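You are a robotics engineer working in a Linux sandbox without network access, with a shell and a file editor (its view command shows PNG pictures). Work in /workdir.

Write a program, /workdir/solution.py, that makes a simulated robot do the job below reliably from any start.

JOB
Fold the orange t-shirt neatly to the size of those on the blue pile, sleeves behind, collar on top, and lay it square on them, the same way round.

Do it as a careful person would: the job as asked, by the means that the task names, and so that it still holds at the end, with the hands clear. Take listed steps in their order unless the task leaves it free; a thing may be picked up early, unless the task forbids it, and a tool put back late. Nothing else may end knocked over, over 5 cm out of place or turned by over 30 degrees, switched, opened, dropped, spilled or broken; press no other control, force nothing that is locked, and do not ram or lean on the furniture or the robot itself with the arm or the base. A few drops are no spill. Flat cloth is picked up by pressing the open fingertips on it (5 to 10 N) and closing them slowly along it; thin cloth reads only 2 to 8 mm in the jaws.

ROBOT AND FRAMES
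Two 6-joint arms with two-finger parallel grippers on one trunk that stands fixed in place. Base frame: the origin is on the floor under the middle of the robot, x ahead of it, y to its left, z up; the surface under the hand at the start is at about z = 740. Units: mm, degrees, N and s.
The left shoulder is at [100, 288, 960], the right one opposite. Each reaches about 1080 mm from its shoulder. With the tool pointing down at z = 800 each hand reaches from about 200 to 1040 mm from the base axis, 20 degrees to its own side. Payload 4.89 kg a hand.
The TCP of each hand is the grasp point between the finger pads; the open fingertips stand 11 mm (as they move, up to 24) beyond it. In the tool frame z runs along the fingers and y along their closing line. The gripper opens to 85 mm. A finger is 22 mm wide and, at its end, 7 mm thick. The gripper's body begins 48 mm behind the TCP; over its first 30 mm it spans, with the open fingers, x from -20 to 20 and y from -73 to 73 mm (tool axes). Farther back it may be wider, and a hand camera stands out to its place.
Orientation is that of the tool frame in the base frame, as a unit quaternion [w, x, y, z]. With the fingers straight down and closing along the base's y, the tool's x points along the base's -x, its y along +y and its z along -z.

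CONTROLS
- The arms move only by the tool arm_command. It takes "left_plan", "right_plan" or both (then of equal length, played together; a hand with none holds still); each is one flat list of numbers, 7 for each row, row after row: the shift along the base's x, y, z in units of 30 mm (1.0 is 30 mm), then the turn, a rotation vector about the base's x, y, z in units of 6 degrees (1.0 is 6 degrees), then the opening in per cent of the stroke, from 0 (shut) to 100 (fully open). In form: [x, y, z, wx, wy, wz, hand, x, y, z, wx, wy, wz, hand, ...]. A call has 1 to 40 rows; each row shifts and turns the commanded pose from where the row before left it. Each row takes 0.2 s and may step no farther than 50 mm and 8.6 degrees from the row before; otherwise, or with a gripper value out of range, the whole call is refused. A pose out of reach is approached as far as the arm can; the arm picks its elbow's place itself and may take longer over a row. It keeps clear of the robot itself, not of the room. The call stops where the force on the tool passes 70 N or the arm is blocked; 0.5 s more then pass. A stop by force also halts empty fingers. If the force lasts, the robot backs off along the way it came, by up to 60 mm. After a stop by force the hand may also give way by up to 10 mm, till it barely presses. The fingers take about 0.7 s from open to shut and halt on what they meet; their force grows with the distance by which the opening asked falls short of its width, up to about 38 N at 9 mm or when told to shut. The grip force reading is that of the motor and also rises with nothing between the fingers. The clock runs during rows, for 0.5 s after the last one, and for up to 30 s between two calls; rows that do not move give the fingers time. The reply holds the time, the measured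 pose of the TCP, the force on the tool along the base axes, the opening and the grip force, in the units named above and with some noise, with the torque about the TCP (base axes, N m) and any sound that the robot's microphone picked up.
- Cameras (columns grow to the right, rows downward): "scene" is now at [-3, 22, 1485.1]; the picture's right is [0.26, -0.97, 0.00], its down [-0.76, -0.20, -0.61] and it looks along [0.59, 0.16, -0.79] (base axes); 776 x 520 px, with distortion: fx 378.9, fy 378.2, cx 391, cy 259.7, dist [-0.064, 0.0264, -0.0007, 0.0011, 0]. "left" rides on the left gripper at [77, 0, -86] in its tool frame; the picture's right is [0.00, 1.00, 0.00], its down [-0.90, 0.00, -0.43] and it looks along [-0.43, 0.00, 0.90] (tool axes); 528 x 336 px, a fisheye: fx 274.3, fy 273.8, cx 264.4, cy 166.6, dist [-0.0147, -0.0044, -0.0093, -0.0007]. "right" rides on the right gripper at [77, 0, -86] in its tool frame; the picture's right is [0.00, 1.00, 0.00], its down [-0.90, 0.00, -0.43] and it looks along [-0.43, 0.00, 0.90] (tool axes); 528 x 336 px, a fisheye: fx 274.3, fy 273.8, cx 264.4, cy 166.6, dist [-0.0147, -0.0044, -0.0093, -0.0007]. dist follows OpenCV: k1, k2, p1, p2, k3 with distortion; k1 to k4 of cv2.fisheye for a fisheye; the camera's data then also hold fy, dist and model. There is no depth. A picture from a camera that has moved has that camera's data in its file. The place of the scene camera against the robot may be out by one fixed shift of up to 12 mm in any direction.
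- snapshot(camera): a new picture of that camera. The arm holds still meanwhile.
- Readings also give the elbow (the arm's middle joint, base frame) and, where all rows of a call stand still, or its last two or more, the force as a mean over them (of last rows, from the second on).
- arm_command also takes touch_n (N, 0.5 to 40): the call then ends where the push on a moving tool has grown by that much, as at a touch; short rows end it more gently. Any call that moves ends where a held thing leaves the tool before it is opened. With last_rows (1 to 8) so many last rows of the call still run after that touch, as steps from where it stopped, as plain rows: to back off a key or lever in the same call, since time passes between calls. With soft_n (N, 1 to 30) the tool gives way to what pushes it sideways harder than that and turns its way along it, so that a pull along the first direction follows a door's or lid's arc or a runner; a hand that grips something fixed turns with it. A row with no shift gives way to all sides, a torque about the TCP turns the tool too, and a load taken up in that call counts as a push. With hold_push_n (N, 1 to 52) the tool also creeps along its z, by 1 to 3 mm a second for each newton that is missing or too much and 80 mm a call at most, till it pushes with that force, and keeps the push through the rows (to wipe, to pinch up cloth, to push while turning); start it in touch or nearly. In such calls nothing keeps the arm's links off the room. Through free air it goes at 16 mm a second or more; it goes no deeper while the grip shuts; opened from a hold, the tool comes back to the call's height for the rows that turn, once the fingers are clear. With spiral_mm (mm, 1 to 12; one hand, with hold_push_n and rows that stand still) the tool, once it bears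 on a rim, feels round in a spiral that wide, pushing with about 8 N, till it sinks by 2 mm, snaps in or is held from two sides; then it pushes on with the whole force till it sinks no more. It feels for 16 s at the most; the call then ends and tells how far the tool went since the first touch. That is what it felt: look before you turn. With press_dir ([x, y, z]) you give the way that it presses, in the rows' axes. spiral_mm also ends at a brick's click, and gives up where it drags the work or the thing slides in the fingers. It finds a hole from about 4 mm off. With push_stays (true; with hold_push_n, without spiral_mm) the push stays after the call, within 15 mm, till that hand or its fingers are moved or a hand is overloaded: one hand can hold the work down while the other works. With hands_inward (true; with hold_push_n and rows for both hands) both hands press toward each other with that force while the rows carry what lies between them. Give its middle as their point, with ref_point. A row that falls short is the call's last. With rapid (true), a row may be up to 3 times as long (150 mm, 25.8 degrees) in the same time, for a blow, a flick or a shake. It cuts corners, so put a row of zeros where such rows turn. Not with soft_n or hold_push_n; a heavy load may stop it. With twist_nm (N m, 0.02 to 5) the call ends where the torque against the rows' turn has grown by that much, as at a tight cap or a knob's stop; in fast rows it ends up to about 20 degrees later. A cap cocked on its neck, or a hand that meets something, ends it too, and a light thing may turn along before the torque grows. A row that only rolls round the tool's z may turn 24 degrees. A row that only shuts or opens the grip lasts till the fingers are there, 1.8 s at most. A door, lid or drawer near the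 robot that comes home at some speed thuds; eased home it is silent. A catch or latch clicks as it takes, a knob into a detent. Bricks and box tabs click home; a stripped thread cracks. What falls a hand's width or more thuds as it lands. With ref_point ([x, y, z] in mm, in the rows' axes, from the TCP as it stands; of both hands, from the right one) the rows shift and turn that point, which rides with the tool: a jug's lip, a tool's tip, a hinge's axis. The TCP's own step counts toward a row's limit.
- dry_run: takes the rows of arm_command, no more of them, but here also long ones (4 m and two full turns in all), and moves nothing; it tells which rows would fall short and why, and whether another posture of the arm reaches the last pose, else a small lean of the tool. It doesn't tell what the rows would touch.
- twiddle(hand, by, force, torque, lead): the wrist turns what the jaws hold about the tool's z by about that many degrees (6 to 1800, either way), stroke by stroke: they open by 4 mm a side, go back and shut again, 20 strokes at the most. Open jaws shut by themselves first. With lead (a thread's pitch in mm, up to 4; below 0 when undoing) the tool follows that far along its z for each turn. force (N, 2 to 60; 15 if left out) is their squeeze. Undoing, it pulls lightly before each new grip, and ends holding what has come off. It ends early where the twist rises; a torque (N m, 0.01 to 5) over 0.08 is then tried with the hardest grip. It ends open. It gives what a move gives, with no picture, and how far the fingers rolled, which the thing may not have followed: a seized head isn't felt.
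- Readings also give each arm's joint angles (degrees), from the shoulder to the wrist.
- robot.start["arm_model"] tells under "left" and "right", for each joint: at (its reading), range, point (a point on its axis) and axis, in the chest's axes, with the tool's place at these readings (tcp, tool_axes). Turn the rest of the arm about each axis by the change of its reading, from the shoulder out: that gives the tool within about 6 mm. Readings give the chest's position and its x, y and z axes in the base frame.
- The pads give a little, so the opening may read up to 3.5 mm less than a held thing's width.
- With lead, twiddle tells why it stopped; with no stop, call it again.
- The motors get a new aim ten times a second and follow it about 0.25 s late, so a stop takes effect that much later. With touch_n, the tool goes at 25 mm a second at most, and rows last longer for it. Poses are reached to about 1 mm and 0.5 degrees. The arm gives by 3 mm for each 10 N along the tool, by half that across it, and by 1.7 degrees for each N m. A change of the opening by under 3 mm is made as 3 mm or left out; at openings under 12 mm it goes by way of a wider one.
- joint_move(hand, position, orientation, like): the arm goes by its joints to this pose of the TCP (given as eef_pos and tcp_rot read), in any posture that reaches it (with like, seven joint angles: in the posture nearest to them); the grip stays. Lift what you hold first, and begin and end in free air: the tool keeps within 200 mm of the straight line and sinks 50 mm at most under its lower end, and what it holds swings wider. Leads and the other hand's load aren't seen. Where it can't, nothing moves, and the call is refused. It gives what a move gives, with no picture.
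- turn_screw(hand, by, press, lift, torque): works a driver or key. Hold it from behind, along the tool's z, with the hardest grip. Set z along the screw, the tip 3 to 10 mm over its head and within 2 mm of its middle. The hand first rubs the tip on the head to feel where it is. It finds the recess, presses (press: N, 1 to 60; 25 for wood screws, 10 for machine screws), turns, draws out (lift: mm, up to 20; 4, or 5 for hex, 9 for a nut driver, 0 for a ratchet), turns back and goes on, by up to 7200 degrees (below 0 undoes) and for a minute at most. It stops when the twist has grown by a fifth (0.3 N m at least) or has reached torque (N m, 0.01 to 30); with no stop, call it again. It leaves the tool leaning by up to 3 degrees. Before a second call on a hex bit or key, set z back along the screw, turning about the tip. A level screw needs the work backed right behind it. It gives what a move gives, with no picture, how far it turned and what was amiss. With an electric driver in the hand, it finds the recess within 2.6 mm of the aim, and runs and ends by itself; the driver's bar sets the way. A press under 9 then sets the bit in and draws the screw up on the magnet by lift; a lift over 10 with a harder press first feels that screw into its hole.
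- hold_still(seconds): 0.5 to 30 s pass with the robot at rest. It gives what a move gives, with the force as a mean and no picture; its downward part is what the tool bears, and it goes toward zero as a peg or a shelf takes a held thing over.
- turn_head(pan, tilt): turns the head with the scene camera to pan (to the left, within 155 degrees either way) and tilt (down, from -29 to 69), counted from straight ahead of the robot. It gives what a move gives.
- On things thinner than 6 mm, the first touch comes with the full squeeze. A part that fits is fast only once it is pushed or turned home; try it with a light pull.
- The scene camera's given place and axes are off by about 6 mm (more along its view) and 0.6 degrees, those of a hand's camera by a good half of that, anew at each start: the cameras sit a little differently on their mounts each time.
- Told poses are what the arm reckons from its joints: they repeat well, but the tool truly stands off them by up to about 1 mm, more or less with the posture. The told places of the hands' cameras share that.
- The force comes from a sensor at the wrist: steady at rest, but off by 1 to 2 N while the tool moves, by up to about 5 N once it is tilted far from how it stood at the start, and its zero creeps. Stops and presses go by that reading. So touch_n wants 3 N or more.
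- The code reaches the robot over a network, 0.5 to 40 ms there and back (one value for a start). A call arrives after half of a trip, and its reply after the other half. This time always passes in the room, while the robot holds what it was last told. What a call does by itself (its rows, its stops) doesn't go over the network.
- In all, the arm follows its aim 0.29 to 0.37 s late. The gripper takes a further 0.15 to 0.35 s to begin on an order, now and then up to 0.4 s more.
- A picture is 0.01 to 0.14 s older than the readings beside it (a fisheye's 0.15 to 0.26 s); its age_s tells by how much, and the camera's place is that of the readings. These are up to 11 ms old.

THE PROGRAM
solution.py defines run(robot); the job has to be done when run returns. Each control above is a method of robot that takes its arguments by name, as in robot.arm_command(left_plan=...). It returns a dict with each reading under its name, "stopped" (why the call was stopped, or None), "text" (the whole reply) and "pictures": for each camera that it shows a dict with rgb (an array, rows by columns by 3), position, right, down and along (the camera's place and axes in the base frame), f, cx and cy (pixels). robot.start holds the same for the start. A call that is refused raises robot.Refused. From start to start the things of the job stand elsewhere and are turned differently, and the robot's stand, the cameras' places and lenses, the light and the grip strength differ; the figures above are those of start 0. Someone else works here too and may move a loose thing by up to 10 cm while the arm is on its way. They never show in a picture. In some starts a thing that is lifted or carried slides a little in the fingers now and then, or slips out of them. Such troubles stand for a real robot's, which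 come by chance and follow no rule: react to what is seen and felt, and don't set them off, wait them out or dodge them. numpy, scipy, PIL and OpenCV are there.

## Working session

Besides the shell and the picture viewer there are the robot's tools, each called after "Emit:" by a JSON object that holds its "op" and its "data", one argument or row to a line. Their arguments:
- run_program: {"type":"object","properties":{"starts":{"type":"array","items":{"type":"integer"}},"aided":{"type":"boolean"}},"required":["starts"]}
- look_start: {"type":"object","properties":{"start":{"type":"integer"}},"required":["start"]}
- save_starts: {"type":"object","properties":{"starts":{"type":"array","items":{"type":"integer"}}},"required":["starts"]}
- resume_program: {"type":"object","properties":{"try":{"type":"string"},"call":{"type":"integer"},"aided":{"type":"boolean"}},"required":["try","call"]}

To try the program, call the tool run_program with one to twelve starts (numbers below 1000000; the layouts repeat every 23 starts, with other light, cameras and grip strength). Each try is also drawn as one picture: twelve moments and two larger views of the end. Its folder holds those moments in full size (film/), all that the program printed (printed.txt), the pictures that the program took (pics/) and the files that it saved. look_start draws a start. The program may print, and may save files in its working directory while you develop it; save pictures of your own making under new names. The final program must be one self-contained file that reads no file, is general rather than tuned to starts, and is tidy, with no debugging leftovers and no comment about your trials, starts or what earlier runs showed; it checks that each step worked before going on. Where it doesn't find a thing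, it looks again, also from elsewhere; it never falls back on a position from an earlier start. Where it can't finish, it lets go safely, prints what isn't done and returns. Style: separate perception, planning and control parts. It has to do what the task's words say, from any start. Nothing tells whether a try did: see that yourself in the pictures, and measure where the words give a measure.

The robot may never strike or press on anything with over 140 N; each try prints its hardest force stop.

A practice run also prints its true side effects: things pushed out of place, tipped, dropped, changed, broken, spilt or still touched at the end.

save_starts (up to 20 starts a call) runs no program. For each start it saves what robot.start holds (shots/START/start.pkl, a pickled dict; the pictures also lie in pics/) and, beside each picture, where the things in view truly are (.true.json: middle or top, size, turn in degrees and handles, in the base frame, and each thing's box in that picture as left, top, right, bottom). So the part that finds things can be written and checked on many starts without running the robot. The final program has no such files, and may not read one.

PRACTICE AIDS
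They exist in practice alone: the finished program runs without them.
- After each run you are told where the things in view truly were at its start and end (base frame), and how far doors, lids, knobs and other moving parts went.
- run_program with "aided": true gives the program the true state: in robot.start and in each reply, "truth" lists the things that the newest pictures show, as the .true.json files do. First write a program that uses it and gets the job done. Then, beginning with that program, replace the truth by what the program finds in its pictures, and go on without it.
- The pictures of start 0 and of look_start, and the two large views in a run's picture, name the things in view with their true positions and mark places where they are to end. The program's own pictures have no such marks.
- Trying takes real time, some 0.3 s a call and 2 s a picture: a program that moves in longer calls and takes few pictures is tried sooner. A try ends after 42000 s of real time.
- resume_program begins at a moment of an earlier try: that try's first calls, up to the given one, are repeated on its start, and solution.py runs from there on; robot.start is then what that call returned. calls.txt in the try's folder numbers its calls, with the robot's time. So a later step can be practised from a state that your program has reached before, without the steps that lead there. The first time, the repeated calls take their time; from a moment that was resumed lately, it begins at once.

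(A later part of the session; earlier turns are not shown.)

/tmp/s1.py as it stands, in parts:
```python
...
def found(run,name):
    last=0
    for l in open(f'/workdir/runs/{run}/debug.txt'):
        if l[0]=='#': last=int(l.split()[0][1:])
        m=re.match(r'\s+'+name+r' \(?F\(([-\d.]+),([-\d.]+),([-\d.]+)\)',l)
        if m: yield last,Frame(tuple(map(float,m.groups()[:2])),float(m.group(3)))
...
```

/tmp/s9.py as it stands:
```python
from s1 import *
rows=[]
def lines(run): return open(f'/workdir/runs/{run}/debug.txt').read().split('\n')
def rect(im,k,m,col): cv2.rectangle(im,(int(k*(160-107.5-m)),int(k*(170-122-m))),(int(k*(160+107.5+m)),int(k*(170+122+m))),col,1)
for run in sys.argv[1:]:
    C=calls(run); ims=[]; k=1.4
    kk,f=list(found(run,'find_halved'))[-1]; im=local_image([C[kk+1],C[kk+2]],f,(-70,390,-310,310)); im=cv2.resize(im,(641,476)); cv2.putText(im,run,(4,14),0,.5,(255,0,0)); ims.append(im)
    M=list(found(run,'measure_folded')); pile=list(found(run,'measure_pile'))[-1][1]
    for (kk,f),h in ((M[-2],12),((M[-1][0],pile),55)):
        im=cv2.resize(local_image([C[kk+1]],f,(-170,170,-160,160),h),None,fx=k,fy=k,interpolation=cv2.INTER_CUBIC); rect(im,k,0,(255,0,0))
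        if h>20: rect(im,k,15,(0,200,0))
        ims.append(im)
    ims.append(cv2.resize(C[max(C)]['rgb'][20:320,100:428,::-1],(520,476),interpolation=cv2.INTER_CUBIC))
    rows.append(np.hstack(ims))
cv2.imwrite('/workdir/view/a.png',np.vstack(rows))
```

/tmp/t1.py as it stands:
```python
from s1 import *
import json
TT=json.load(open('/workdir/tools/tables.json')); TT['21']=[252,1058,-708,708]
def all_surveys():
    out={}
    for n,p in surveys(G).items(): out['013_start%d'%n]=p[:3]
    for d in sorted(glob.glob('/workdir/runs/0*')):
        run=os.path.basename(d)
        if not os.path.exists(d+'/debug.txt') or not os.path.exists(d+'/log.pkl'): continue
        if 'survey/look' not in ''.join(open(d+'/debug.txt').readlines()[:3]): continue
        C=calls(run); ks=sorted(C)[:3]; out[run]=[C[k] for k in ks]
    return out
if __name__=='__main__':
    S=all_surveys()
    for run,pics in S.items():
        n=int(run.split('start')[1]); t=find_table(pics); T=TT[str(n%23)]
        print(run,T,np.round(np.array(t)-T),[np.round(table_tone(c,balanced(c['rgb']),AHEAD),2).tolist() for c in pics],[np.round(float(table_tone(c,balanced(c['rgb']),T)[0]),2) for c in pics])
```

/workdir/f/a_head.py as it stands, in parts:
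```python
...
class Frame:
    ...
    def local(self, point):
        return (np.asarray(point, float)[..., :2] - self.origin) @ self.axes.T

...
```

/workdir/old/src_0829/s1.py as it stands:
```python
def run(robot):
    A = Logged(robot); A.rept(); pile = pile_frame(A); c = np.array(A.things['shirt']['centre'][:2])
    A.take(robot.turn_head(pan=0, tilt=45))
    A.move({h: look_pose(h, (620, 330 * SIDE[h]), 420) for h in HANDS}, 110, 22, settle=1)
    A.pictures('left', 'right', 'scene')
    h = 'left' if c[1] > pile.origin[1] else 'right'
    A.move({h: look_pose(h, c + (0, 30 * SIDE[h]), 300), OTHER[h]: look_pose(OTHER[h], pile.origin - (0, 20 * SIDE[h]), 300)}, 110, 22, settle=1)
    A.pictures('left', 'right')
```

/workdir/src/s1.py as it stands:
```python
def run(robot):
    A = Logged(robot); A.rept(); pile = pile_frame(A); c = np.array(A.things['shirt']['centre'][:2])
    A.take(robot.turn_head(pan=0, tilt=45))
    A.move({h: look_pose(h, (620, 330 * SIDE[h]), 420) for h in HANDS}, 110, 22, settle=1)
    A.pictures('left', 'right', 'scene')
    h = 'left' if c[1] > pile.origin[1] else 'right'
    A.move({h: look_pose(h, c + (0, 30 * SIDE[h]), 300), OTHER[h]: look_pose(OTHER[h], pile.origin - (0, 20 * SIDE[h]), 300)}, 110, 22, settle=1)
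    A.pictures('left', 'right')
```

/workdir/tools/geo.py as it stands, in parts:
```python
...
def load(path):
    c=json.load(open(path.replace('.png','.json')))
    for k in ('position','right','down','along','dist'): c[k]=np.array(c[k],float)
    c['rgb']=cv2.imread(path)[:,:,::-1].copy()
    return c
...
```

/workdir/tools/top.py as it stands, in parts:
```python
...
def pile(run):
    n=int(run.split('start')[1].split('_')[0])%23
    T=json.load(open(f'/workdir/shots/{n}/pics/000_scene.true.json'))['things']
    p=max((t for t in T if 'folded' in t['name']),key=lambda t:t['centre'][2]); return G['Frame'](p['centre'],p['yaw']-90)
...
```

Emit:
{"op": "run_program", "data": {
  "starts": [70,48,73,28,52,31,32,57,35,40,42,41],
  "aided": true
}}

```text
start 70: the program ran to its end; ended at 145 s after 98 calls; force stops 0; side effects: none; picture: runs/030_start70/film.png
truly, at the start (base frame, mm): orange t-shirt middle [720.0, 133.0, 770.0], its own corners (two of the hem, then the upper outer ends) [[640.0, 142.0, 742.0], [712.0, 103.0, 745.0], [719.0, 46.0, 741.0], [653.0, 213.0, 741.0]], the middle of its top edge [821.0, 122.0, 749.0], 18% lying open; folded t-shirt middle [660.0, -137.0, 771.0], turned -71.0 degrees; folded t-shirt middle [662.0, -139.0, 750.0], turned -74.0 degrees
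truly, at the end (base frame, mm): orange t-shirt middle [656.0, -150.0, 793.0], its own corners (two of the hem, then the upper outer ends) [[753.0, -77.0, 789.0], [783.0, -150.0, 783.0], [700.0, -194.0, 783.0], [629.0, -124.0, 782.0]], the middle of its top edge [774.0, -108.0, 793.0], 27% lying open
#94 The shirt measures 242 by 209 mm and lies within 12 mm of the pile's edges.

start 48: the program ran to its end; ended at 154 s after 106 calls; force stops 0; side effects: none; picture: runs/030_start48/film.png
truly, at the start (base frame, mm): orange t-shirt middle [762.0, -20.0, 770.0], its own corners (two of the hem, then the upper outer ends) [[682.0, -29.0, 742.0], [762.0, -51.0, 745.0], [782.0, -104.0, 741.0], [678.0, 43.0, 741.0]], the middle of its top edge [863.0, -7.0, 749.0], 18% lying open
truly, at the end (base frame, mm): orange t-shirt middle [795.0, -337.0, 793.0], its own corners (two of the hem, then the upper outer ends) [[874.0, -260.0, 783.0], [908.0, -331.0, 792.0], [828.0, -392.0, 782.0], [783.0, -315.0, 786.0]], the middle of its top edge [921.0, -290.0, 785.0], 28% lying open; folded t-shirt middle [811.0, -321.0, 771.0], turned -62.0 degrees
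#102 The shirt measures 239 by 210 mm and lies within 9 mm of the pile's edges.

start 73: the program ran to its end; ended at 122 s after 79 calls; force stops 0; side effects: none; picture: runs/030_start73/film.png
truly, at the start (base frame, mm): orange t-shirt middle [778.0, -47.0, 770.0], its own corners (two of the hem, then the upper outer ends) [[699.0, -37.0, 742.0], [771.0, -77.0, 745.0], [777.0, -134.0, 741.0], [712.0, 34.0, 741.0]], the middle of its top edge [880.0, -59.0, 749.0], 18% lying open; folded t-shirt middle [853.0, -417.0, 771.0], turned -111.0 degrees; folded t-shirt middle [848.0, -421.0, 750.0], turned -114.0 degrees
truly, at the end (base frame, mm): orange t-shirt middle [786.0, 20.0, 747.0], its own corners (two of the hem, then the upper outer ends) [[610.0, 160.0, 742.0], [647.0, -110.0, 742.0], [779.0, -219.0, 741.0], [816.0, 274.0, 742.0]], the middle of its top edge [723.0, 18.0, 742.0], 55% lying open; folded t-shirt middle [853.0, -417.0, 771.0], turned -111.0 degrees; folded t-shirt middle [848.0, -421.0, 750.0], turned -114.0 degrees
#27 Setback: the shirt did not open out.
#79 Setback: the shirt's collar does not lie flat.
#79 cut

start 28: the program ran to its end; ended at 142 s after 100 calls; force stops 0; side effects: none; picture: runs/030_start28/film.png
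truly, at the start (base frame, mm): orange t-shirt middle [620.0, 49.0, 770.0], its own corners (two of the hem, then the upper outer ends) [[550.0, 91.0, 742.0], [601.0, 25.0, 745.0], [584.0, -30.0, 741.0], [591.0, 150.0, 741.0]], the middle of its top edge [708.0, -2.0, 749.0], 18% lying open; folded t-shirt middle [562.0, -233.0, 771.0], turned -105.0 degrees; folded t-shirt middle [558.0, -244.0, 750.0], turned -107.0 degrees
truly, at the end (base frame, mm): orange t-shirt middle [543.0, -244.0, 792.0], its own corners (two of the hem, then the upper outer ends) [[656.0, -243.0, 789.0], [621.0, -338.0, 787.0], [538.0, -274.0, 782.0], [547.0, -263.0, 794.0]], the middle of its top edge [666.0, -288.0, 787.0], 28% lying open; folded t-shirt middle [562.0, -233.0, 771.0], turned -105.0 degrees; folded t-shirt middle [558.0, -244.0, 750.0], turned -107.0 degrees
#96 The shirt measures 242 by 218 mm and lies within 10 mm of the pile's edges.

start 52: the program ran to its end; ended at 147 s after 101 calls; force stops 0; side effects: none; picture: runs/030_start52/film.png
truly, at the start (base frame, mm): orange t-shirt middle [678.0, -61.0, 770.0], its own corners (two of the hem, then the upper outer ends) [[612.0, -15.0, 742.0], [657.0, -84.0, 745.0], [636.0, -137.0, 741.0], [657.0, 42.0, 741.0]], the middle of its top edge [762.0, -119.0, 749.0], 18% lying open; folded t-shirt middle [649.0, -326.0, 771.0], turned -92.0 degrees; folded t-shirt middle [646.0, -337.0, 750.0], turned -94.0 degrees
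truly, at the end (base frame, mm): orange t-shirt middle [628.0, -332.0, 793.0], its own corners (two of the hem, then the upper outer ends) [[749.0, -319.0, 783.0], [709.0, -391.0, 791.0], [646.0, -416.0, 782.0], [644.0, -327.0, 782.0]], the middle of its top edge [761.0, -330.0, 793.0], 28% lying open; folded t-shirt middle [649.0, -326.0, 771.0], turned -92.0 degrees; folded t-shirt middle [646.0, -337.0, 750.0], turned -94.0 degrees
#97 The shirt measures 242 by 210 mm and lies within 7 mm of the pile's edges.

start 31: the program ran to its end; ended at 157 s after 108 calls; force stops 0; side effects: none; picture: runs/030_start31/film.png
truly, at the start (base frame, mm): orange t-shirt middle [794.0, -61.0, 770.0], its own corners (two of the hem, then the upper outer ends) [[875.0, -66.0, 742.0], [800.0, -31.0, 745.0], [789.0, 25.0, 741.0], [866.0, -138.0, 741.0]], the middle of its top edge [693.0, -57.0, 749.0], 18% lying open; folded t-shirt middle [787.0, 313.0, 771.0], turned 89.0 degrees
truly, at the end (base frame, mm): orange t-shirt middle [814.0, 323.0, 793.0], its own corners (two of the hem, then the upper outer ends) [[710.0, 283.0, 783.0], [725.0, 383.0, 792.0], [756.0, 352.0, 794.0], [788.0, 343.0, 800.0]], the middle of its top edge [683.0, 330.0, 784.0], 27% lying open; folded t-shirt middle [783.0, 311.0, 771.0], turned 90.0 degrees; folded t-shirt middle [780.0, 321.0, 750.0], turned 88.0 degrees
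#100 The shirt measures 235 by 212 mm and lies within 21 mm of the pile's edges.

start 32: the program ran to its end; ended at 229 s after 153 calls; force stops 0; side effects: none; picture: runs/030_start32/film.png
truly, at the start (base frame, mm): orange t-shirt middle [784.0, -37.0, 770.0], its own corners (two of the hem, then the upper outer ends) [[721.0, 13.0, 742.0], [762.0, -58.0, 745.0], [738.0, -110.0, 741.0], [769.0, 67.0, 741.0]], the middle of its top edge [864.0, -99.0, 749.0], 18% lying open; folded t-shirt middle [716.0, -324.0, 771.0], turned -90.0 degrees; folded t-shirt middle [714.0, -333.0, 750.0], turned -93.0 degrees
truly, at the end (base frame, mm): orange t-shirt middle [706.0, -330.0, 792.0], its own corners (two of the hem, then the upper outer ends) [[832.0, -280.0, 790.0], [803.0, -400.0, 785.0], [731.0, -376.0, 788.0], [714.0, -266.0, 782.0]], the middle of its top edge [825.0, -330.0, 789.0], 28% lying open; folded t-shirt middle [716.0, -324.0, 771.0], turned -90.0 degrees; folded t-shirt middle [714.0, -333.0, 750.0], turned -93.0 degrees
#28 Setback: the shirt did not open out.
#54 Setback: the shirt did not open out.
#149 The shirt measures 235 by 223 mm and lies within 10 mm of the pile's edges.

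start 57: the program ran to its end; ended at 204 s after 139 calls; force stops 0; side effects: none; picture: runs/030_start57/film.png
truly, at the start (base frame, mm): orange t-shirt middle [662.0, 57.0, 770.0], its own corners (two of the hem, then the upper outer ends) [[591.0, 93.0, 742.0], [645.0, 31.0, 745.0], [633.0, -24.0, 741.0], [627.0, 156.0, 741.0]], the middle of its top edge [754.0, 12.0, 749.0], 18% lying open; folded t-shirt middle [717.0, -384.0, 771.0], turned -87.0 degrees; folded t-shirt middle [717.0, -391.0, 750.0], turned -90.0 degrees
truly, at the end (base frame, mm): orange t-shirt middle [693.0, -388.0, 792.0], its own corners (two of the hem, then the upper outer ends) [[818.0, -367.0, 783.0], [811.0, -442.0, 783.0], [715.0, -399.0, 782.0], [687.0, -375.0, 782.0]], the middle of its top edge [818.0, -370.0, 793.0], 29% lying open; folded t-shirt middle [707.0, -377.0, 771.0], turned -87.0 degrees; folded t-shirt middle [711.0, -384.0, 750.0], turned -89.0 degrees
#27 Setback: the shirt did not open out.
#131 The shirt measures 237 by 227 mm and lies within 12 mm of the pile's edges.

start 35: the program ran to its end; ended at 145 s after 97 calls; force stops 0; side effects: none; picture: runs/030_start35/film.png
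truly, at the start (base frame, mm): orange t-shirt middle [512.0, 288.0, 770.0], its own corners (two of the hem, then the upper outer ends) [[450.0, 340.0, 742.0], [490.0, 267.0, 745.0], [465.0, 216.0, 741.0], [499.0, 393.0, 741.0]], the middle of its top edge [591.0, 224.0, 749.0], 18% lying open; folded t-shirt middle [523.0, -186.0, 771.0], turned -75.0 degrees; folded t-shirt middle [526.0, -187.0, 750.0], turned -77.0 degrees
truly, at the end (base frame, mm): orange t-shirt middle [506.0, -206.0, 791.0], its own corners (two of the hem, then the upper outer ends) [[594.0, -156.0, 783.0], [596.0, -228.0, 783.0], [534.0, -250.0, 782.0], [549.0, -175.0, 788.0]], the middle of its top edge [636.0, -190.0, 783.0], 29% lying open; folded t-shirt middle [523.0, -186.0, 771.0], turned -75.0 degrees; folded t-shirt middle [526.0, -187.0, 750.0], turned -77.0 degrees
#93 The shirt measures 237 by 215 mm and lies within 12 mm of the pile's edges.

start 40: the program ran to its end; ended at 157 s after 104 calls; force stops 0; side effects: none; picture: runs/030_start40/film.png
truly, at the start (base frame, mm): orange t-shirt middle [599.0, 117.0, 770.0], its own corners (two of the hem, then the upper outer ends) [[530.0, 159.0, 742.0], [580.0, 93.0, 745.0], [563.0, 39.0, 741.0], [571.0, 219.0, 741.0]], the middle of its top edge [686.0, 66.0, 749.0], 18% lying open; folded t-shirt middle [606.0, -240.0, 771.0], turned -101.0 degrees; folded t-shirt middle [603.0, -254.0, 750.0], turned -103.0 degrees
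truly, at the end (base frame, mm): orange t-shirt middle [590.0, -241.0, 793.0], its own corners (two of the hem, then the upper outer ends) [[714.0, -200.0, 789.0], [697.0, -311.0, 783.0], [581.0, -336.0, 782.0], [628.0, -189.0, 782.0]], the middle of its top edge [712.0, -274.0, 793.0], 27% lying open; folded t-shirt middle [606.0, -240.0, 771.0], turned -101.0 degrees; folded t-shirt middle [603.0, -254.0, 750.0], turned -103.0 degrees
#100 The shirt measures 232 by 211 mm and lies within 10 mm of the pile's edges.

start 42: the program ran to its end; ended at 98 s after 67 calls; force stops 0; side effects: none; picture: runs/030_start42/film.png
truly, at the start (base frame, mm): orange t-shirt middle [843.0, 155.0, 770.0], its own corners (two of the hem, then the upper outer ends) [[777.0, 201.0, 742.0], [822.0, 132.0, 745.0], [801.0, 79.0, 741.0], [822.0, 258.0, 741.0]], the middle of its top edge [926.0, 97.0, 749.0], 18% lying open; folded t-shirt middle [838.0, -280.0, 771.0], turned -89.0 degrees; folded t-shirt middle [836.0, -289.0, 750.0], turned -92.0 degrees
truly, at the end (base frame, mm): orange t-shirt middle [747.0, 97.0, 745.0], its own corners (two of the hem, then the upper outer ends) [[670.0, 398.0, 751.0], [896.0, 160.0, 749.0], [722.0, -170.0, 750.0], [923.0, 202.0, 741.0]], the middle of its top edge [827.0, -59.0, 742.0], 57% lying open
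#41 Setback: the shirt's hem does not lie flat.
#67 Setback: the shirt did not open out.
#67 cut

start 41: the program ran to its end; ended at 228 s after 152 calls; force stops 0; side effects: none; picture: runs/030_start41/film.png
truly, at the start (base frame, mm): orange t-shirt middle [814.0, 19.0, 770.0], its own corners (two of the hem, then the upper outer ends) [[892.0, 2.0, 742.0], [824.0, 48.0, 745.0], [822.0, 105.0, 741.0], [873.0, -68.0, 741.0]], the middle of its top edge [714.0, 39.0, 749.0], 18% lying open; folded t-shirt middle [815.0, 337.0, 771.0], turned 85.0 degrees
truly, at the end (base frame, mm): orange t-shirt middle [839.0, 324.0, 793.0], its own corners (two of the hem, then the upper outer ends) [[731.0, 294.0, 792.0], [741.0, 376.0, 783.0], [819.0, 389.0, 783.0], [811.0, 339.0, 782.0]], the middle of its top edge [713.0, 337.0, 789.0], 27% lying open; folded t-shirt middle [816.0, 325.0, 771.0], turned 86.0 degrees
#42 Setback: the cloth's edge is not where it was.
#144 The shirt measures 238 by 215 mm and lies within 16 mm of the pile's edges.
```

```bash
cd /workdir; for r in runs/030_*; do echo $r $(stat -c %y $r/debug.txt | cut -c12-19) $(grep "^#" $r/debug.txt | tail -1 | awk '{print $4}'); done; cd /tmp; python3 s9.py 030_start70 030_start48 030_start28 030_start52 030_start31; cp /workdir/view/a.png /workdir/view/b.png; python3 s9.py 030_start32 030_start57 030_start35 030_start40 030_start41
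```

```text
runs/030_start28 01:44:01 W5990
runs/030_start31 01:32:48 W5151
runs/030_start32 02:02:49 W7168
runs/030_start35 01:40:38 W5621
runs/030_start40 01:49:11 W6088
runs/030_start41 02:00:00 W7001
runs/030_start42 01:08:26 W3906
runs/030_start48 01:41:08 W5818
runs/030_start52 01:41:26 W5666
runs/030_start57 01:56:03 W6485
runs/030_start70 01:35:51 W5501
runs/030_start73 01:33:17 W5188
```

View /workdir/view/b.png

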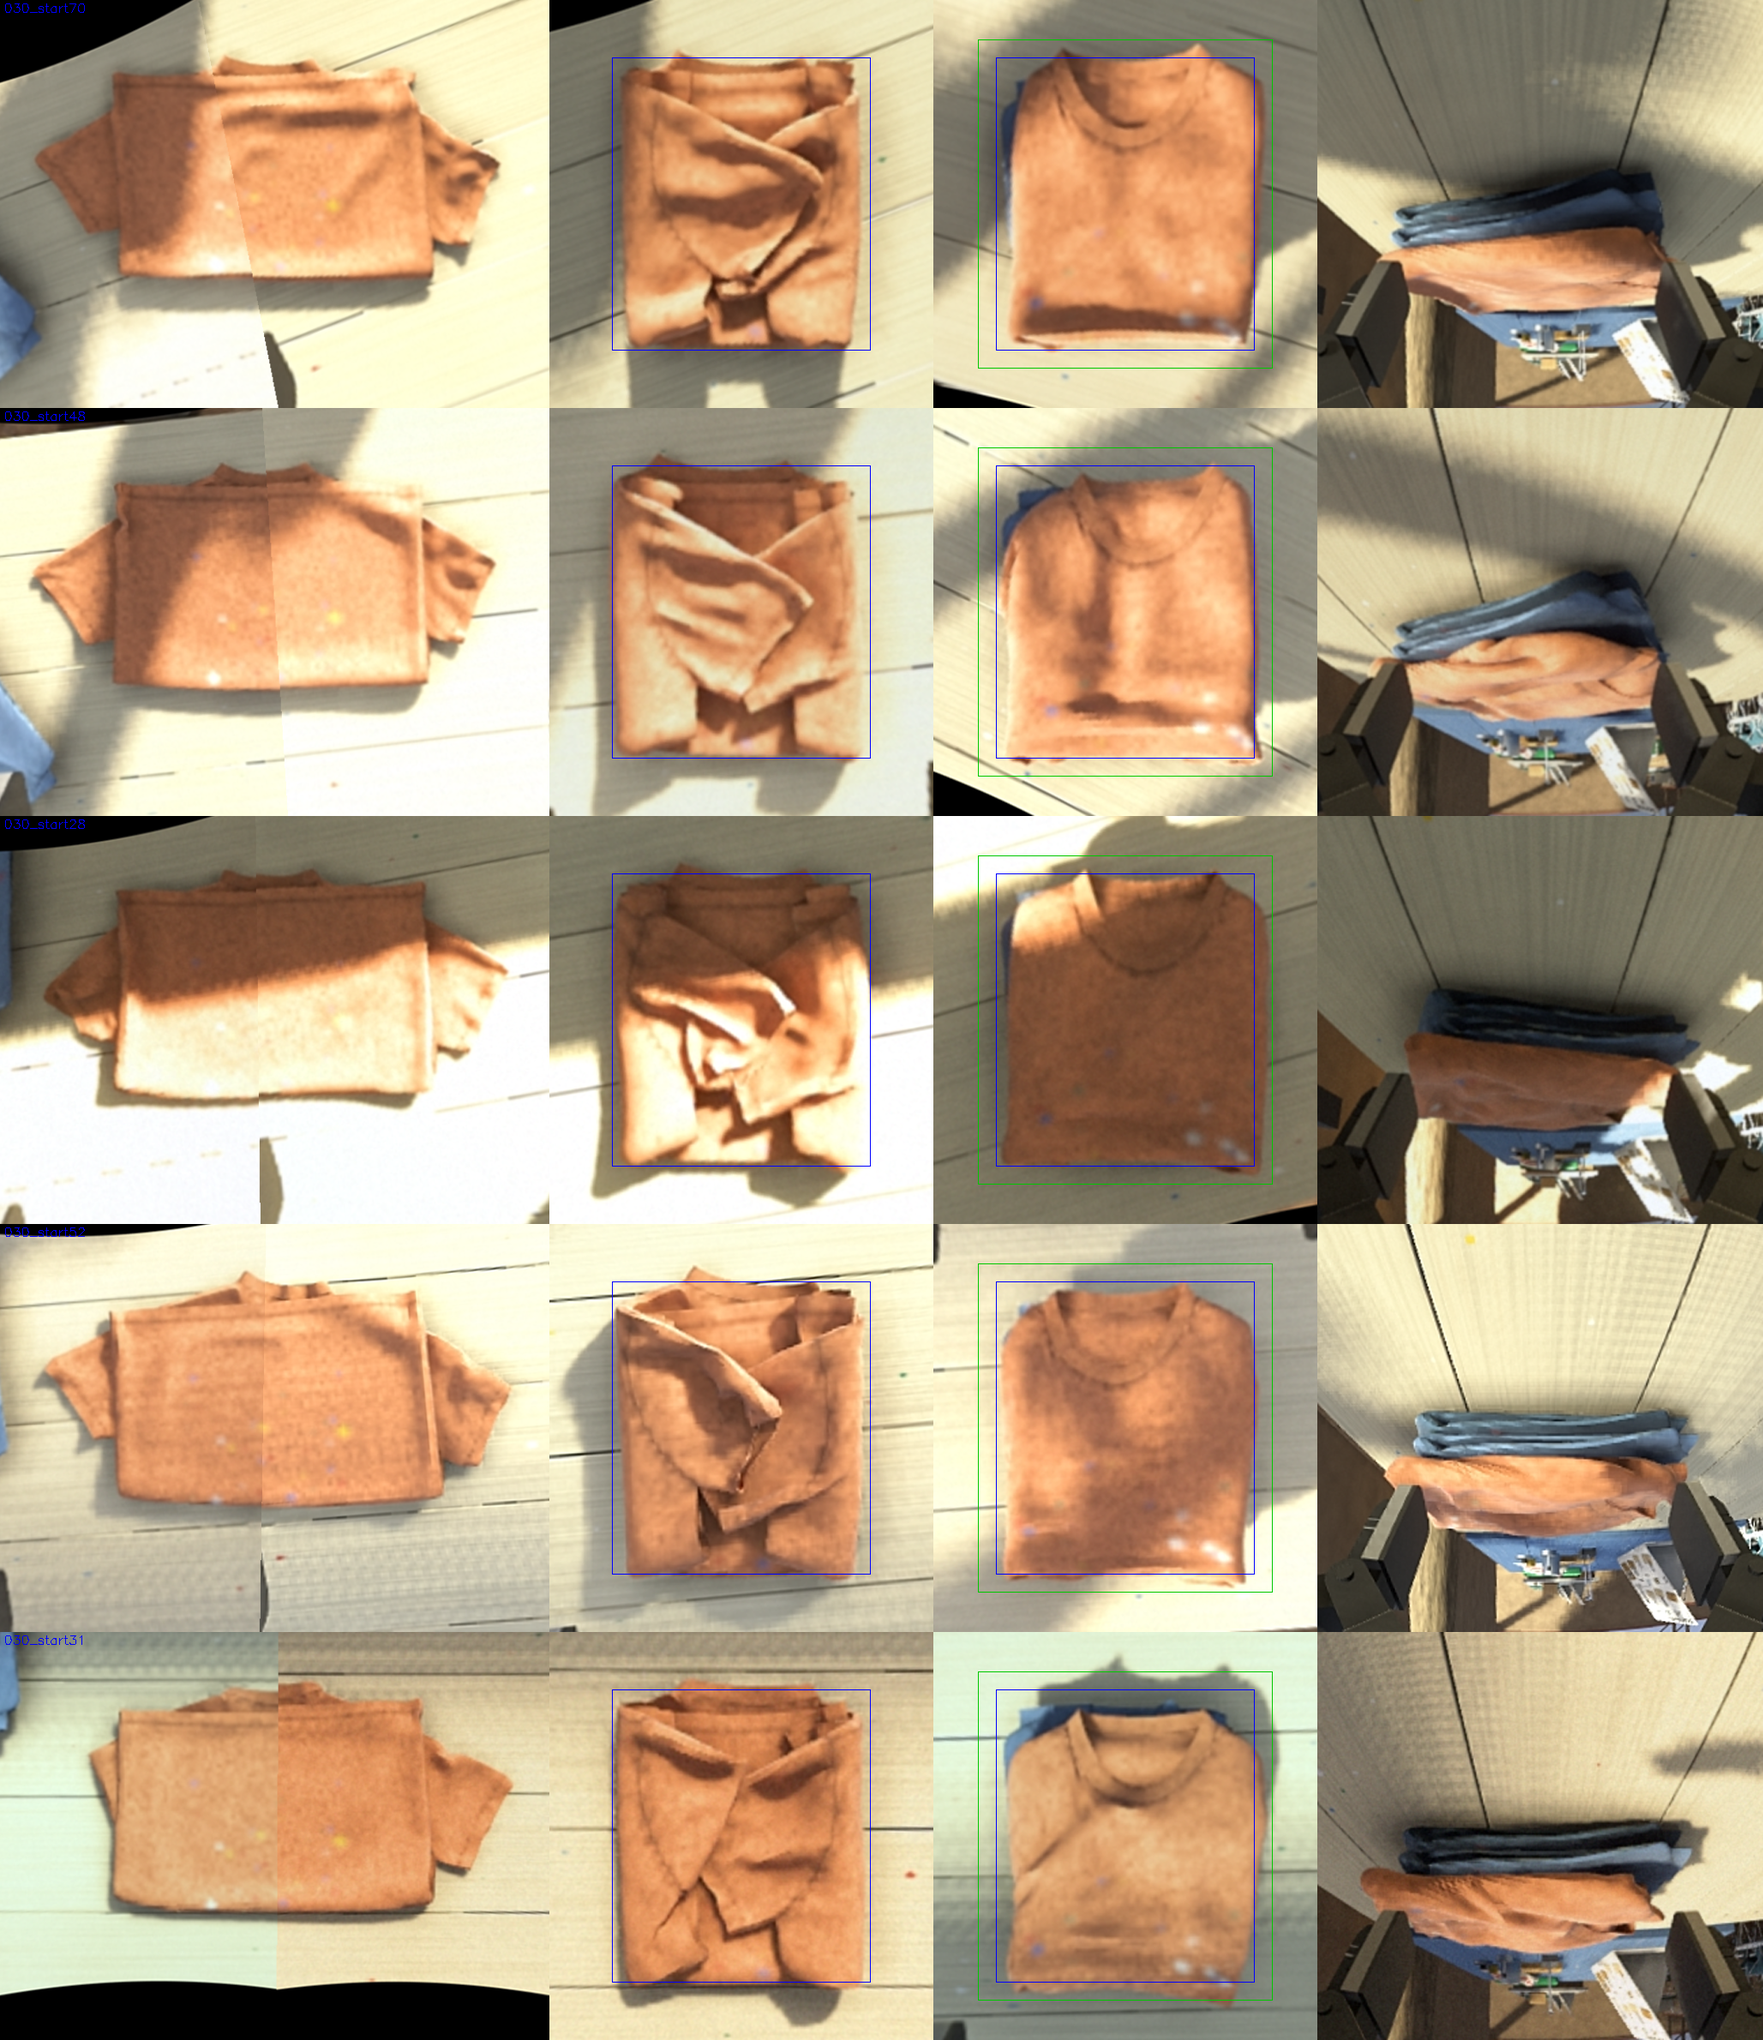

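View /workdir/view/a.png

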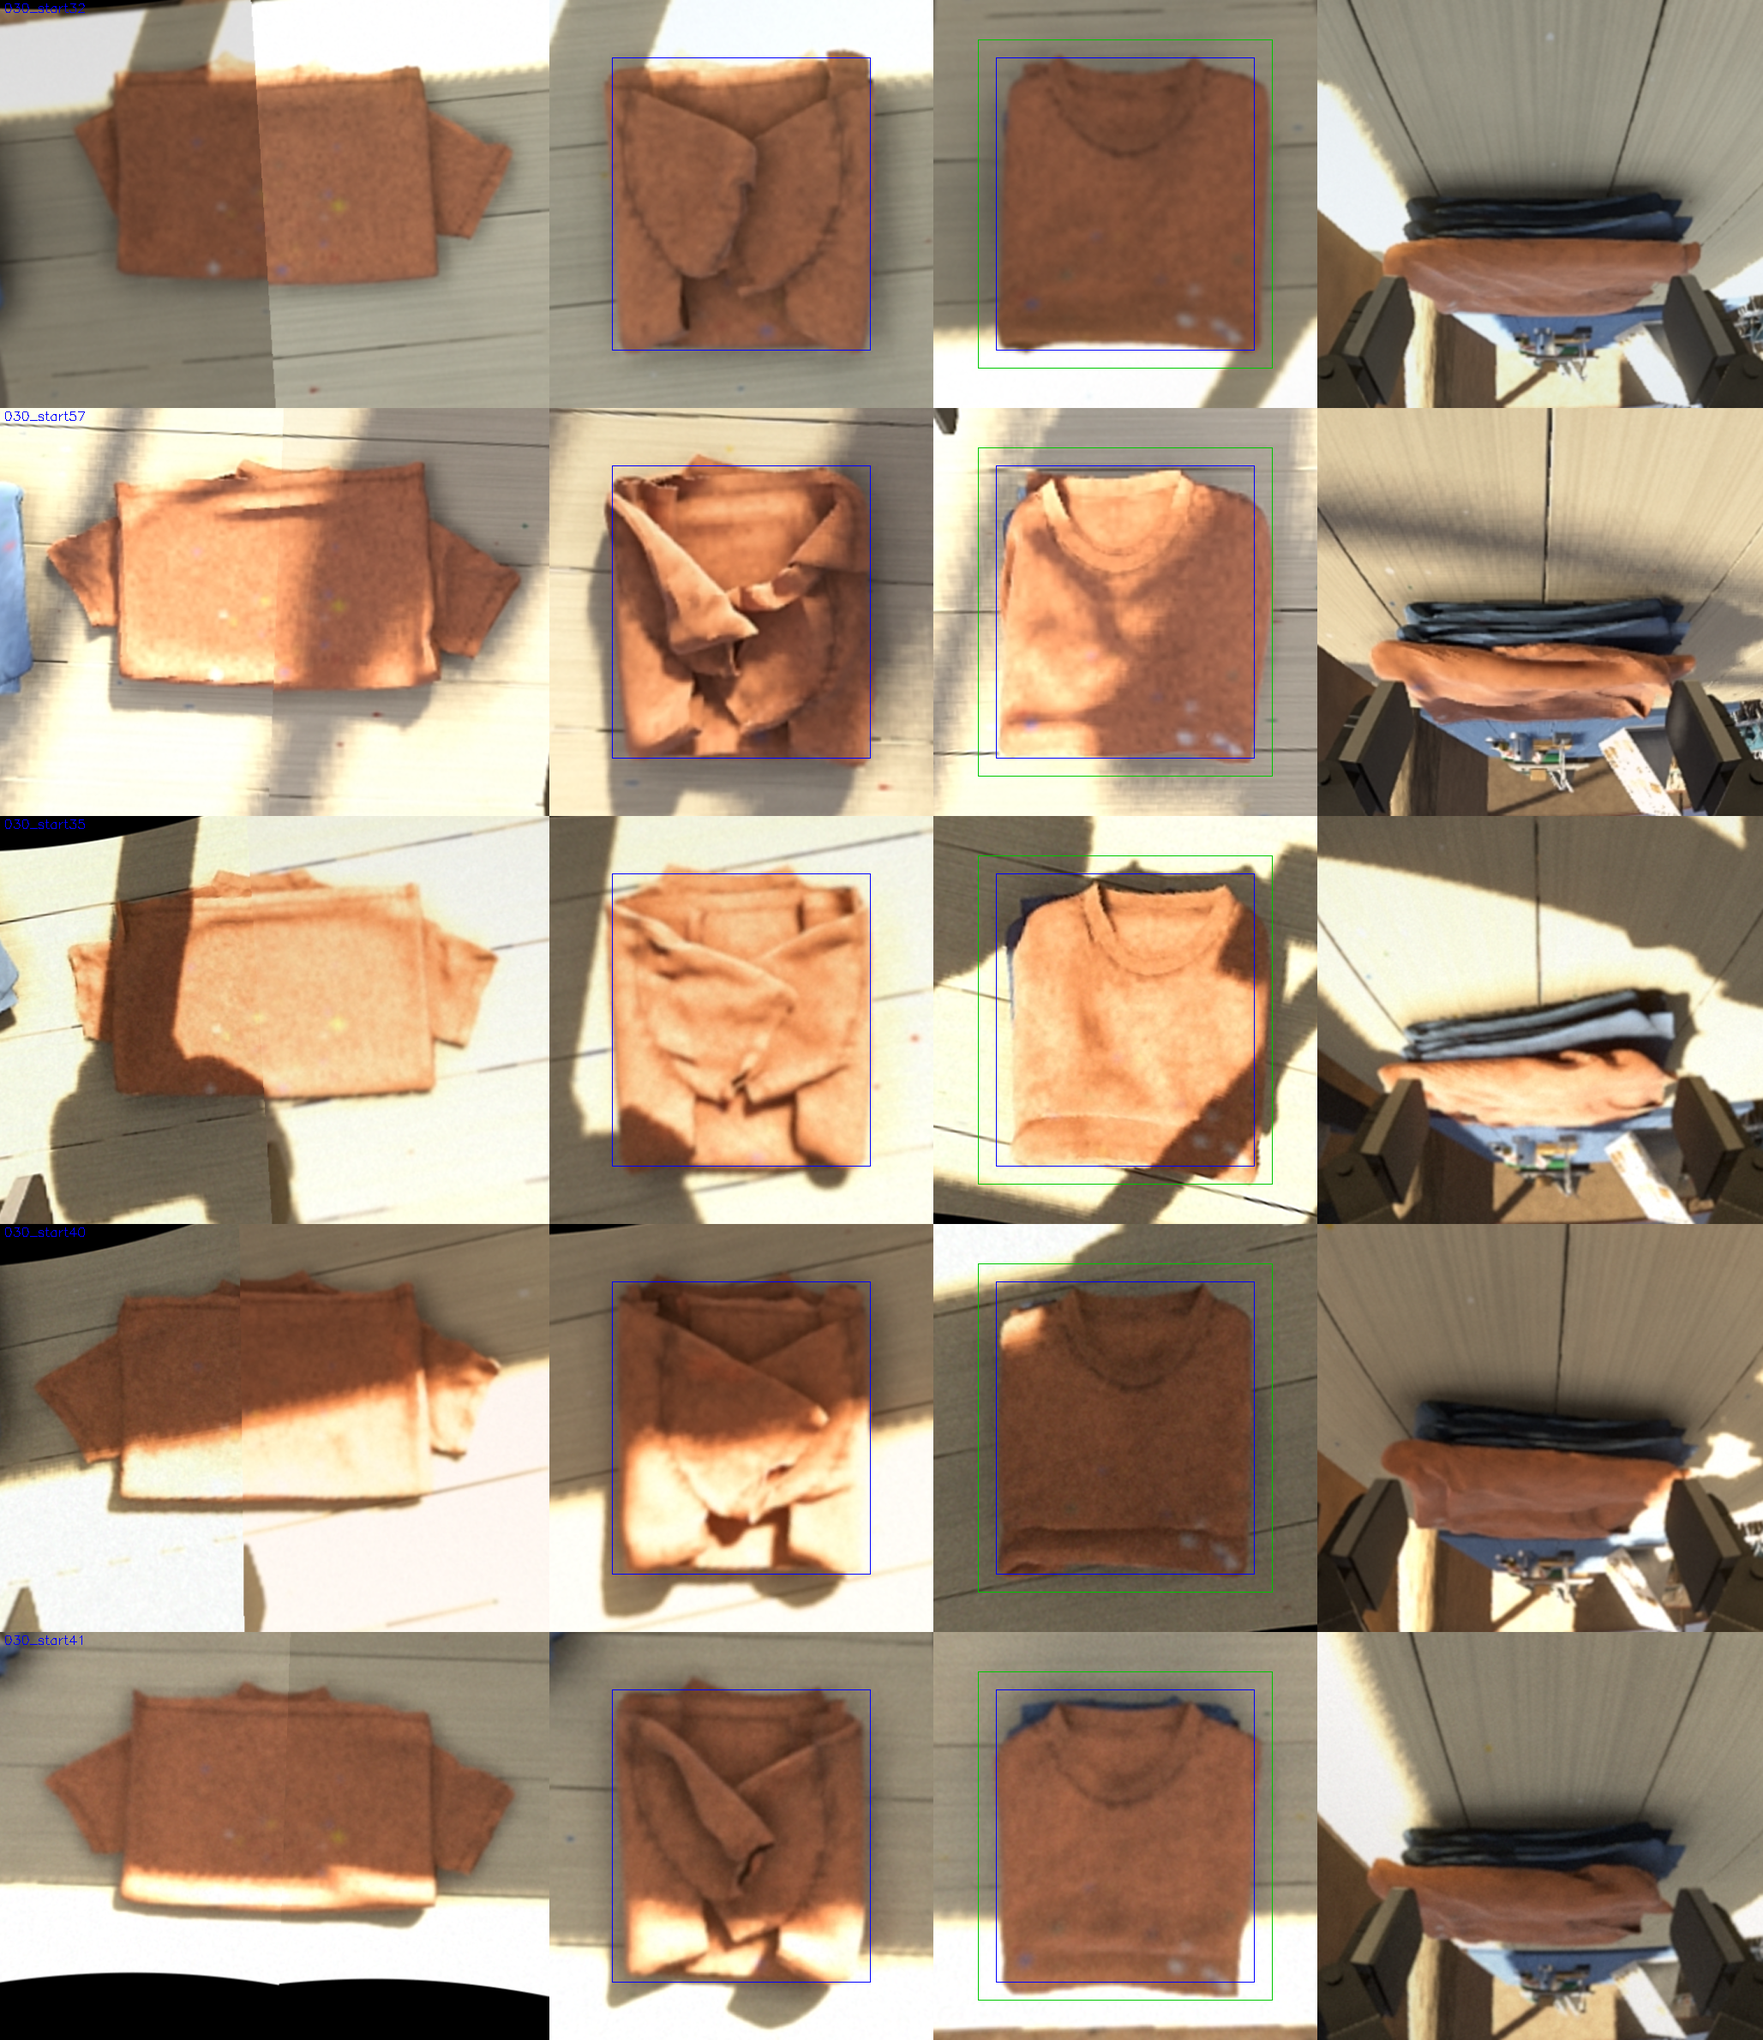

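```bash
cd /tmp && cat > t9.py <<'E'
from t1 import *
for d in sorted(glob.glob('/workdir/runs/02[7-9]*')+glob.glob('/workdir/runs/03*')):
    run=os.path.basename(d)
    if not os.path.exists(d+'/debug.txt'): continue
    L=open(d+'/debug.txt').read().split('\n'); log=pickle.load(open(d+'/log.pkl','rb'))
    for i,l in enumerate(L):
        if 'The shirt measures' not in l: continue
        j=max(k for k in range(i) if 'measure_folded' in L[k]); k=int(L[max(k for k in range(j) if L[k][:1]=='#')].split()[0][1:])+1
        f=[f for kk,f in found(run,'measure_folded') if kk==k-1][0]; pile=[f for kk,f in found(run,'measure_pile') if kk<k][-1]
        size=np.array(re.findall(r'measures (\d+) by (\d+)',l)[0],float)
        sh=pl=None
        for e in log[:k+2]:
            T=e.get('truth') if 'snap' in e else None
            T=(T['things'] if isinstance(T,dict) else T) or []
            for t in T:
                if 'orange' in t['name']: sh=t
                elif t['centre'][2]>765: pl=t
        pk=[f for kk,f in found(run,'measure_folded') if kk<k-1][-1]; plen=re.findall(r'measure_folded \(F\([^)]*\),\[([\d.]+),([\d.]+)\]',''.join(L[:j]))[-1]
        c=pile.local(f.origin)
        print(run,'B' if pile.origin[1]>0 else 'A','pile',pile.origin,'true-meas',pile.local(pl['centre']).round(),'pkg',plen,'| seen mid',c.round(),'size',size,'collar edge %d fold edge %d'%(c[0]-size[0]/2+122,c[0]+size[0]/2-122),'| centroid',pile.local(sh['centre']).round(),'neck',(pile.local(sh['neck'])+(122,0)).round(),'top',sh['top_z'])
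print(sh,pl)
E
python3 t9.py
```

```text
027_start43 B pile [513. 417.] true-meas [3. 2.] pkg ('237.7', '206.1') | seen mid [9. 3.] size [236. 223.] collar edge 12 fold edge 4 | centroid [21.  9.] neck [15.  0.] top 818.0
027_start59 A pile [ 696. -326.] true-meas [-6. -4.] pkg ('246.8', '216.6') | seen mid [10.  9.] size [244. 235.] collar edge 10 fold edge 10 | centroid [17.  9.] neck [10. 19.] top 814.0
028_start33 B pile [743. 140.] true-meas [ 1. -0.] pkg ('236.2', '215.0') | seen mid [ 5. -0.] size [239. 215.] collar edge 7 fold edge 2 | centroid [19.  5.] neck [ 9. 15.] top 813.0
028_start44 B pile [720. 252.] true-meas [ 3. -1.] pkg ('244.3', '205.9') | seen mid [ 3. -0.] size [240. 222.] collar edge 4 fold edge 0 | centroid [21.  1.] neck [15.  9.] top 812.0
028_start46 A pile [ 501. -132.] true-meas [-1.  3.] pkg ('245.0', '218.6') | seen mid [14. -7.] size [234. 213.] collar edge 19 fold edge 9 | centroid [28. -1.] neck [26.  8.] top 814.0
028_start49 A pile [646. -73.] true-meas [-6. -4.] pkg ('243.1', '200.5') | seen mid [ 8. 14.] size [230. 210.] collar edge 14 fold edge 0 | centroid [12. 14.] neck [ 7. 11.] top 818.0
029_start37 A pile [ 583. -330.] true-meas [-6. -4.] pkg ('243.8', '209.7') | seen mid [ 6. -4.] size [245. 204.] collar edge 5 fold edge 6 | centroid [16. -7.] neck [10. -3.] top 816.0
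029_start38 A pile [ 515. -470.] true-meas [-7. -2.] pkg ('240.9', '208.6') | seen mid [13.  6.] size [236. 223.] collar edge 17 fold edge 9 | centroid [23.  8.] neck [13. 25.] top 812.0
029_start39 A pile [ 586. -250.] true-meas [-5. -4.] pkg ('242.5', '205.8') | seen mid [5. 2.] size [241. 211.] collar edge 6 fold edge 3 | centroid [14.  4.] neck [ 5. 11.] top 812.0
029_start41 B pile [678. 348.] true-meas [-1. -2.] pkg ('241.8', '231.8') | seen mid [5. 6.] size [240. 230.] collar edge 6 fold edge 2 | centroid [15.  8.] neck [ 9. 13.] top 813.0
029_start45 A pile [ 704. -231.] true-meas [-4. -1.] pkg ('233.2', '193.4') | seen mid [2. 4.] size [236. 219.] collar edge 5 fold edge -2 | centroid [5. 4.] neck [ 3. -7.] top 813.0
029_start53 B pile [720. 303.] true-meas [ 2. -3.] pkg ('234.4', '211.0') | seen mid [7. 6.] size [237. 212.] collar edge 10 fold edge 3 | centroid [22.  3.] neck [ 16. -12.] top 814.0
030_start28 A pile [ 560. -240.] true-meas [ 0. -7.] pkg ('241.4', '210.6') | seen mid [2. 9.] size [242. 218.] collar edge 2 fold edge 0 | centroid [15.  9.] neck [ 7. 16.] top 811.0
030_start31 B pile [694. 321.] true-meas [-2. -6.] pkg ('252.2', '208.8') | seen mid [16.  7.] size [235. 212.] collar edge 20 fold edge 11 | centroid [29.  6.] neck [20. 10.] top 816.0
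030_start32 A pile [ 714. -328.] true-meas [-2. -4.] pkg ('239.7', '217.4') | seen mid [2. 6.] size [235. 223.] collar edge 6 fold edge -2 | centroid [8. 2.] neck [11. -2.] top 814.0
030_start35 A pile [ 522. -188.] true-meas [-1. -2.] pkg ('247.2', '218.8') | seen mid [ 9. 11.] size [237. 215.] collar edge 12 fold edge 5 | centroid [20. 14.] neck [11. 28.] top 814.0
030_start40 A pile [ 604. -244.] true-meas [-1. -4.] pkg ('241.4', '208.0') | seen mid [ 4. -1.] size [232. 211.] collar edge 10 fold edge -1 | centroid [14.  0.] neck [10.  7.] top 814.0
030_start41 B pile [807. 207.] true-meas [2. 0.] pkg ('241.2', '203.6') | seen mid [13.  0.] size [238. 215.] collar edge 15 fold edge 9 | centroid [24.  0.] neck [20.  2.] top 813.0
030_start48 A pile [ 811. -327.] true-meas [-3. -5.] pkg ('240.2', '217.8') | seen mid [6. 6.] size [239. 210.] collar edge 8 fold edge 3 | centroid [19.  2.] neck [ 7. 16.] top 814.0
030_start52 A pile [ 644. -332.] true-meas [-5. -6.] pkg ('244.4', '201.1') | seen mid [6. 1.] size [242. 210.] collar edge 6 fold edge 4 | centroid [16.  1.] neck [ 5. -9.] top 818.0
030_start57 A pile [ 662. -388.] true-meas [-2. -8.] pkg ('242.2', '213.9') | seen mid [4. 6.] size [237. 227.] collar edge 7 fold edge 0 | centroid [13.  3.] neck [  9. -11.] top 815.0
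030_start70 A pile [ 659. -144.] true-meas [-3. -6.] pkg ('239.1', '196.9') | seen mid [-4.  8.] size [242. 209.] collar edge -2 fold edge -4 | centroid [5. 5.] neck [ 1. -1.] top 814.0
{'name': 'orange t-shirt', 'centre': [656.0, -150.0, 793.0], 'corners': [[794.0, -218.0, 786.0], [738.0, -35.0, 800.0], [523.0, -85.0, 794.0], [575.0, -267.0, 799.0]], 'top_z': 814.0, 'own_corners': [[753.0, -77.0, 789.0], [783.0, -150.0, 783.0], [700.0, -194.0, 783.0], [629.0, -124.0, 782.0]], 'lies_open': 0.27, 'neck': [774.0, -108.0, 793.0]} {'name': 'folded t-shirt', 'centre': [660.0, -137.0, 771.0], 'size': [215.0, 244.0, 21.0], 'yaw': -71.0, 'tilt': 0, 'foot_top_z': [761.0, 781.0]}
```

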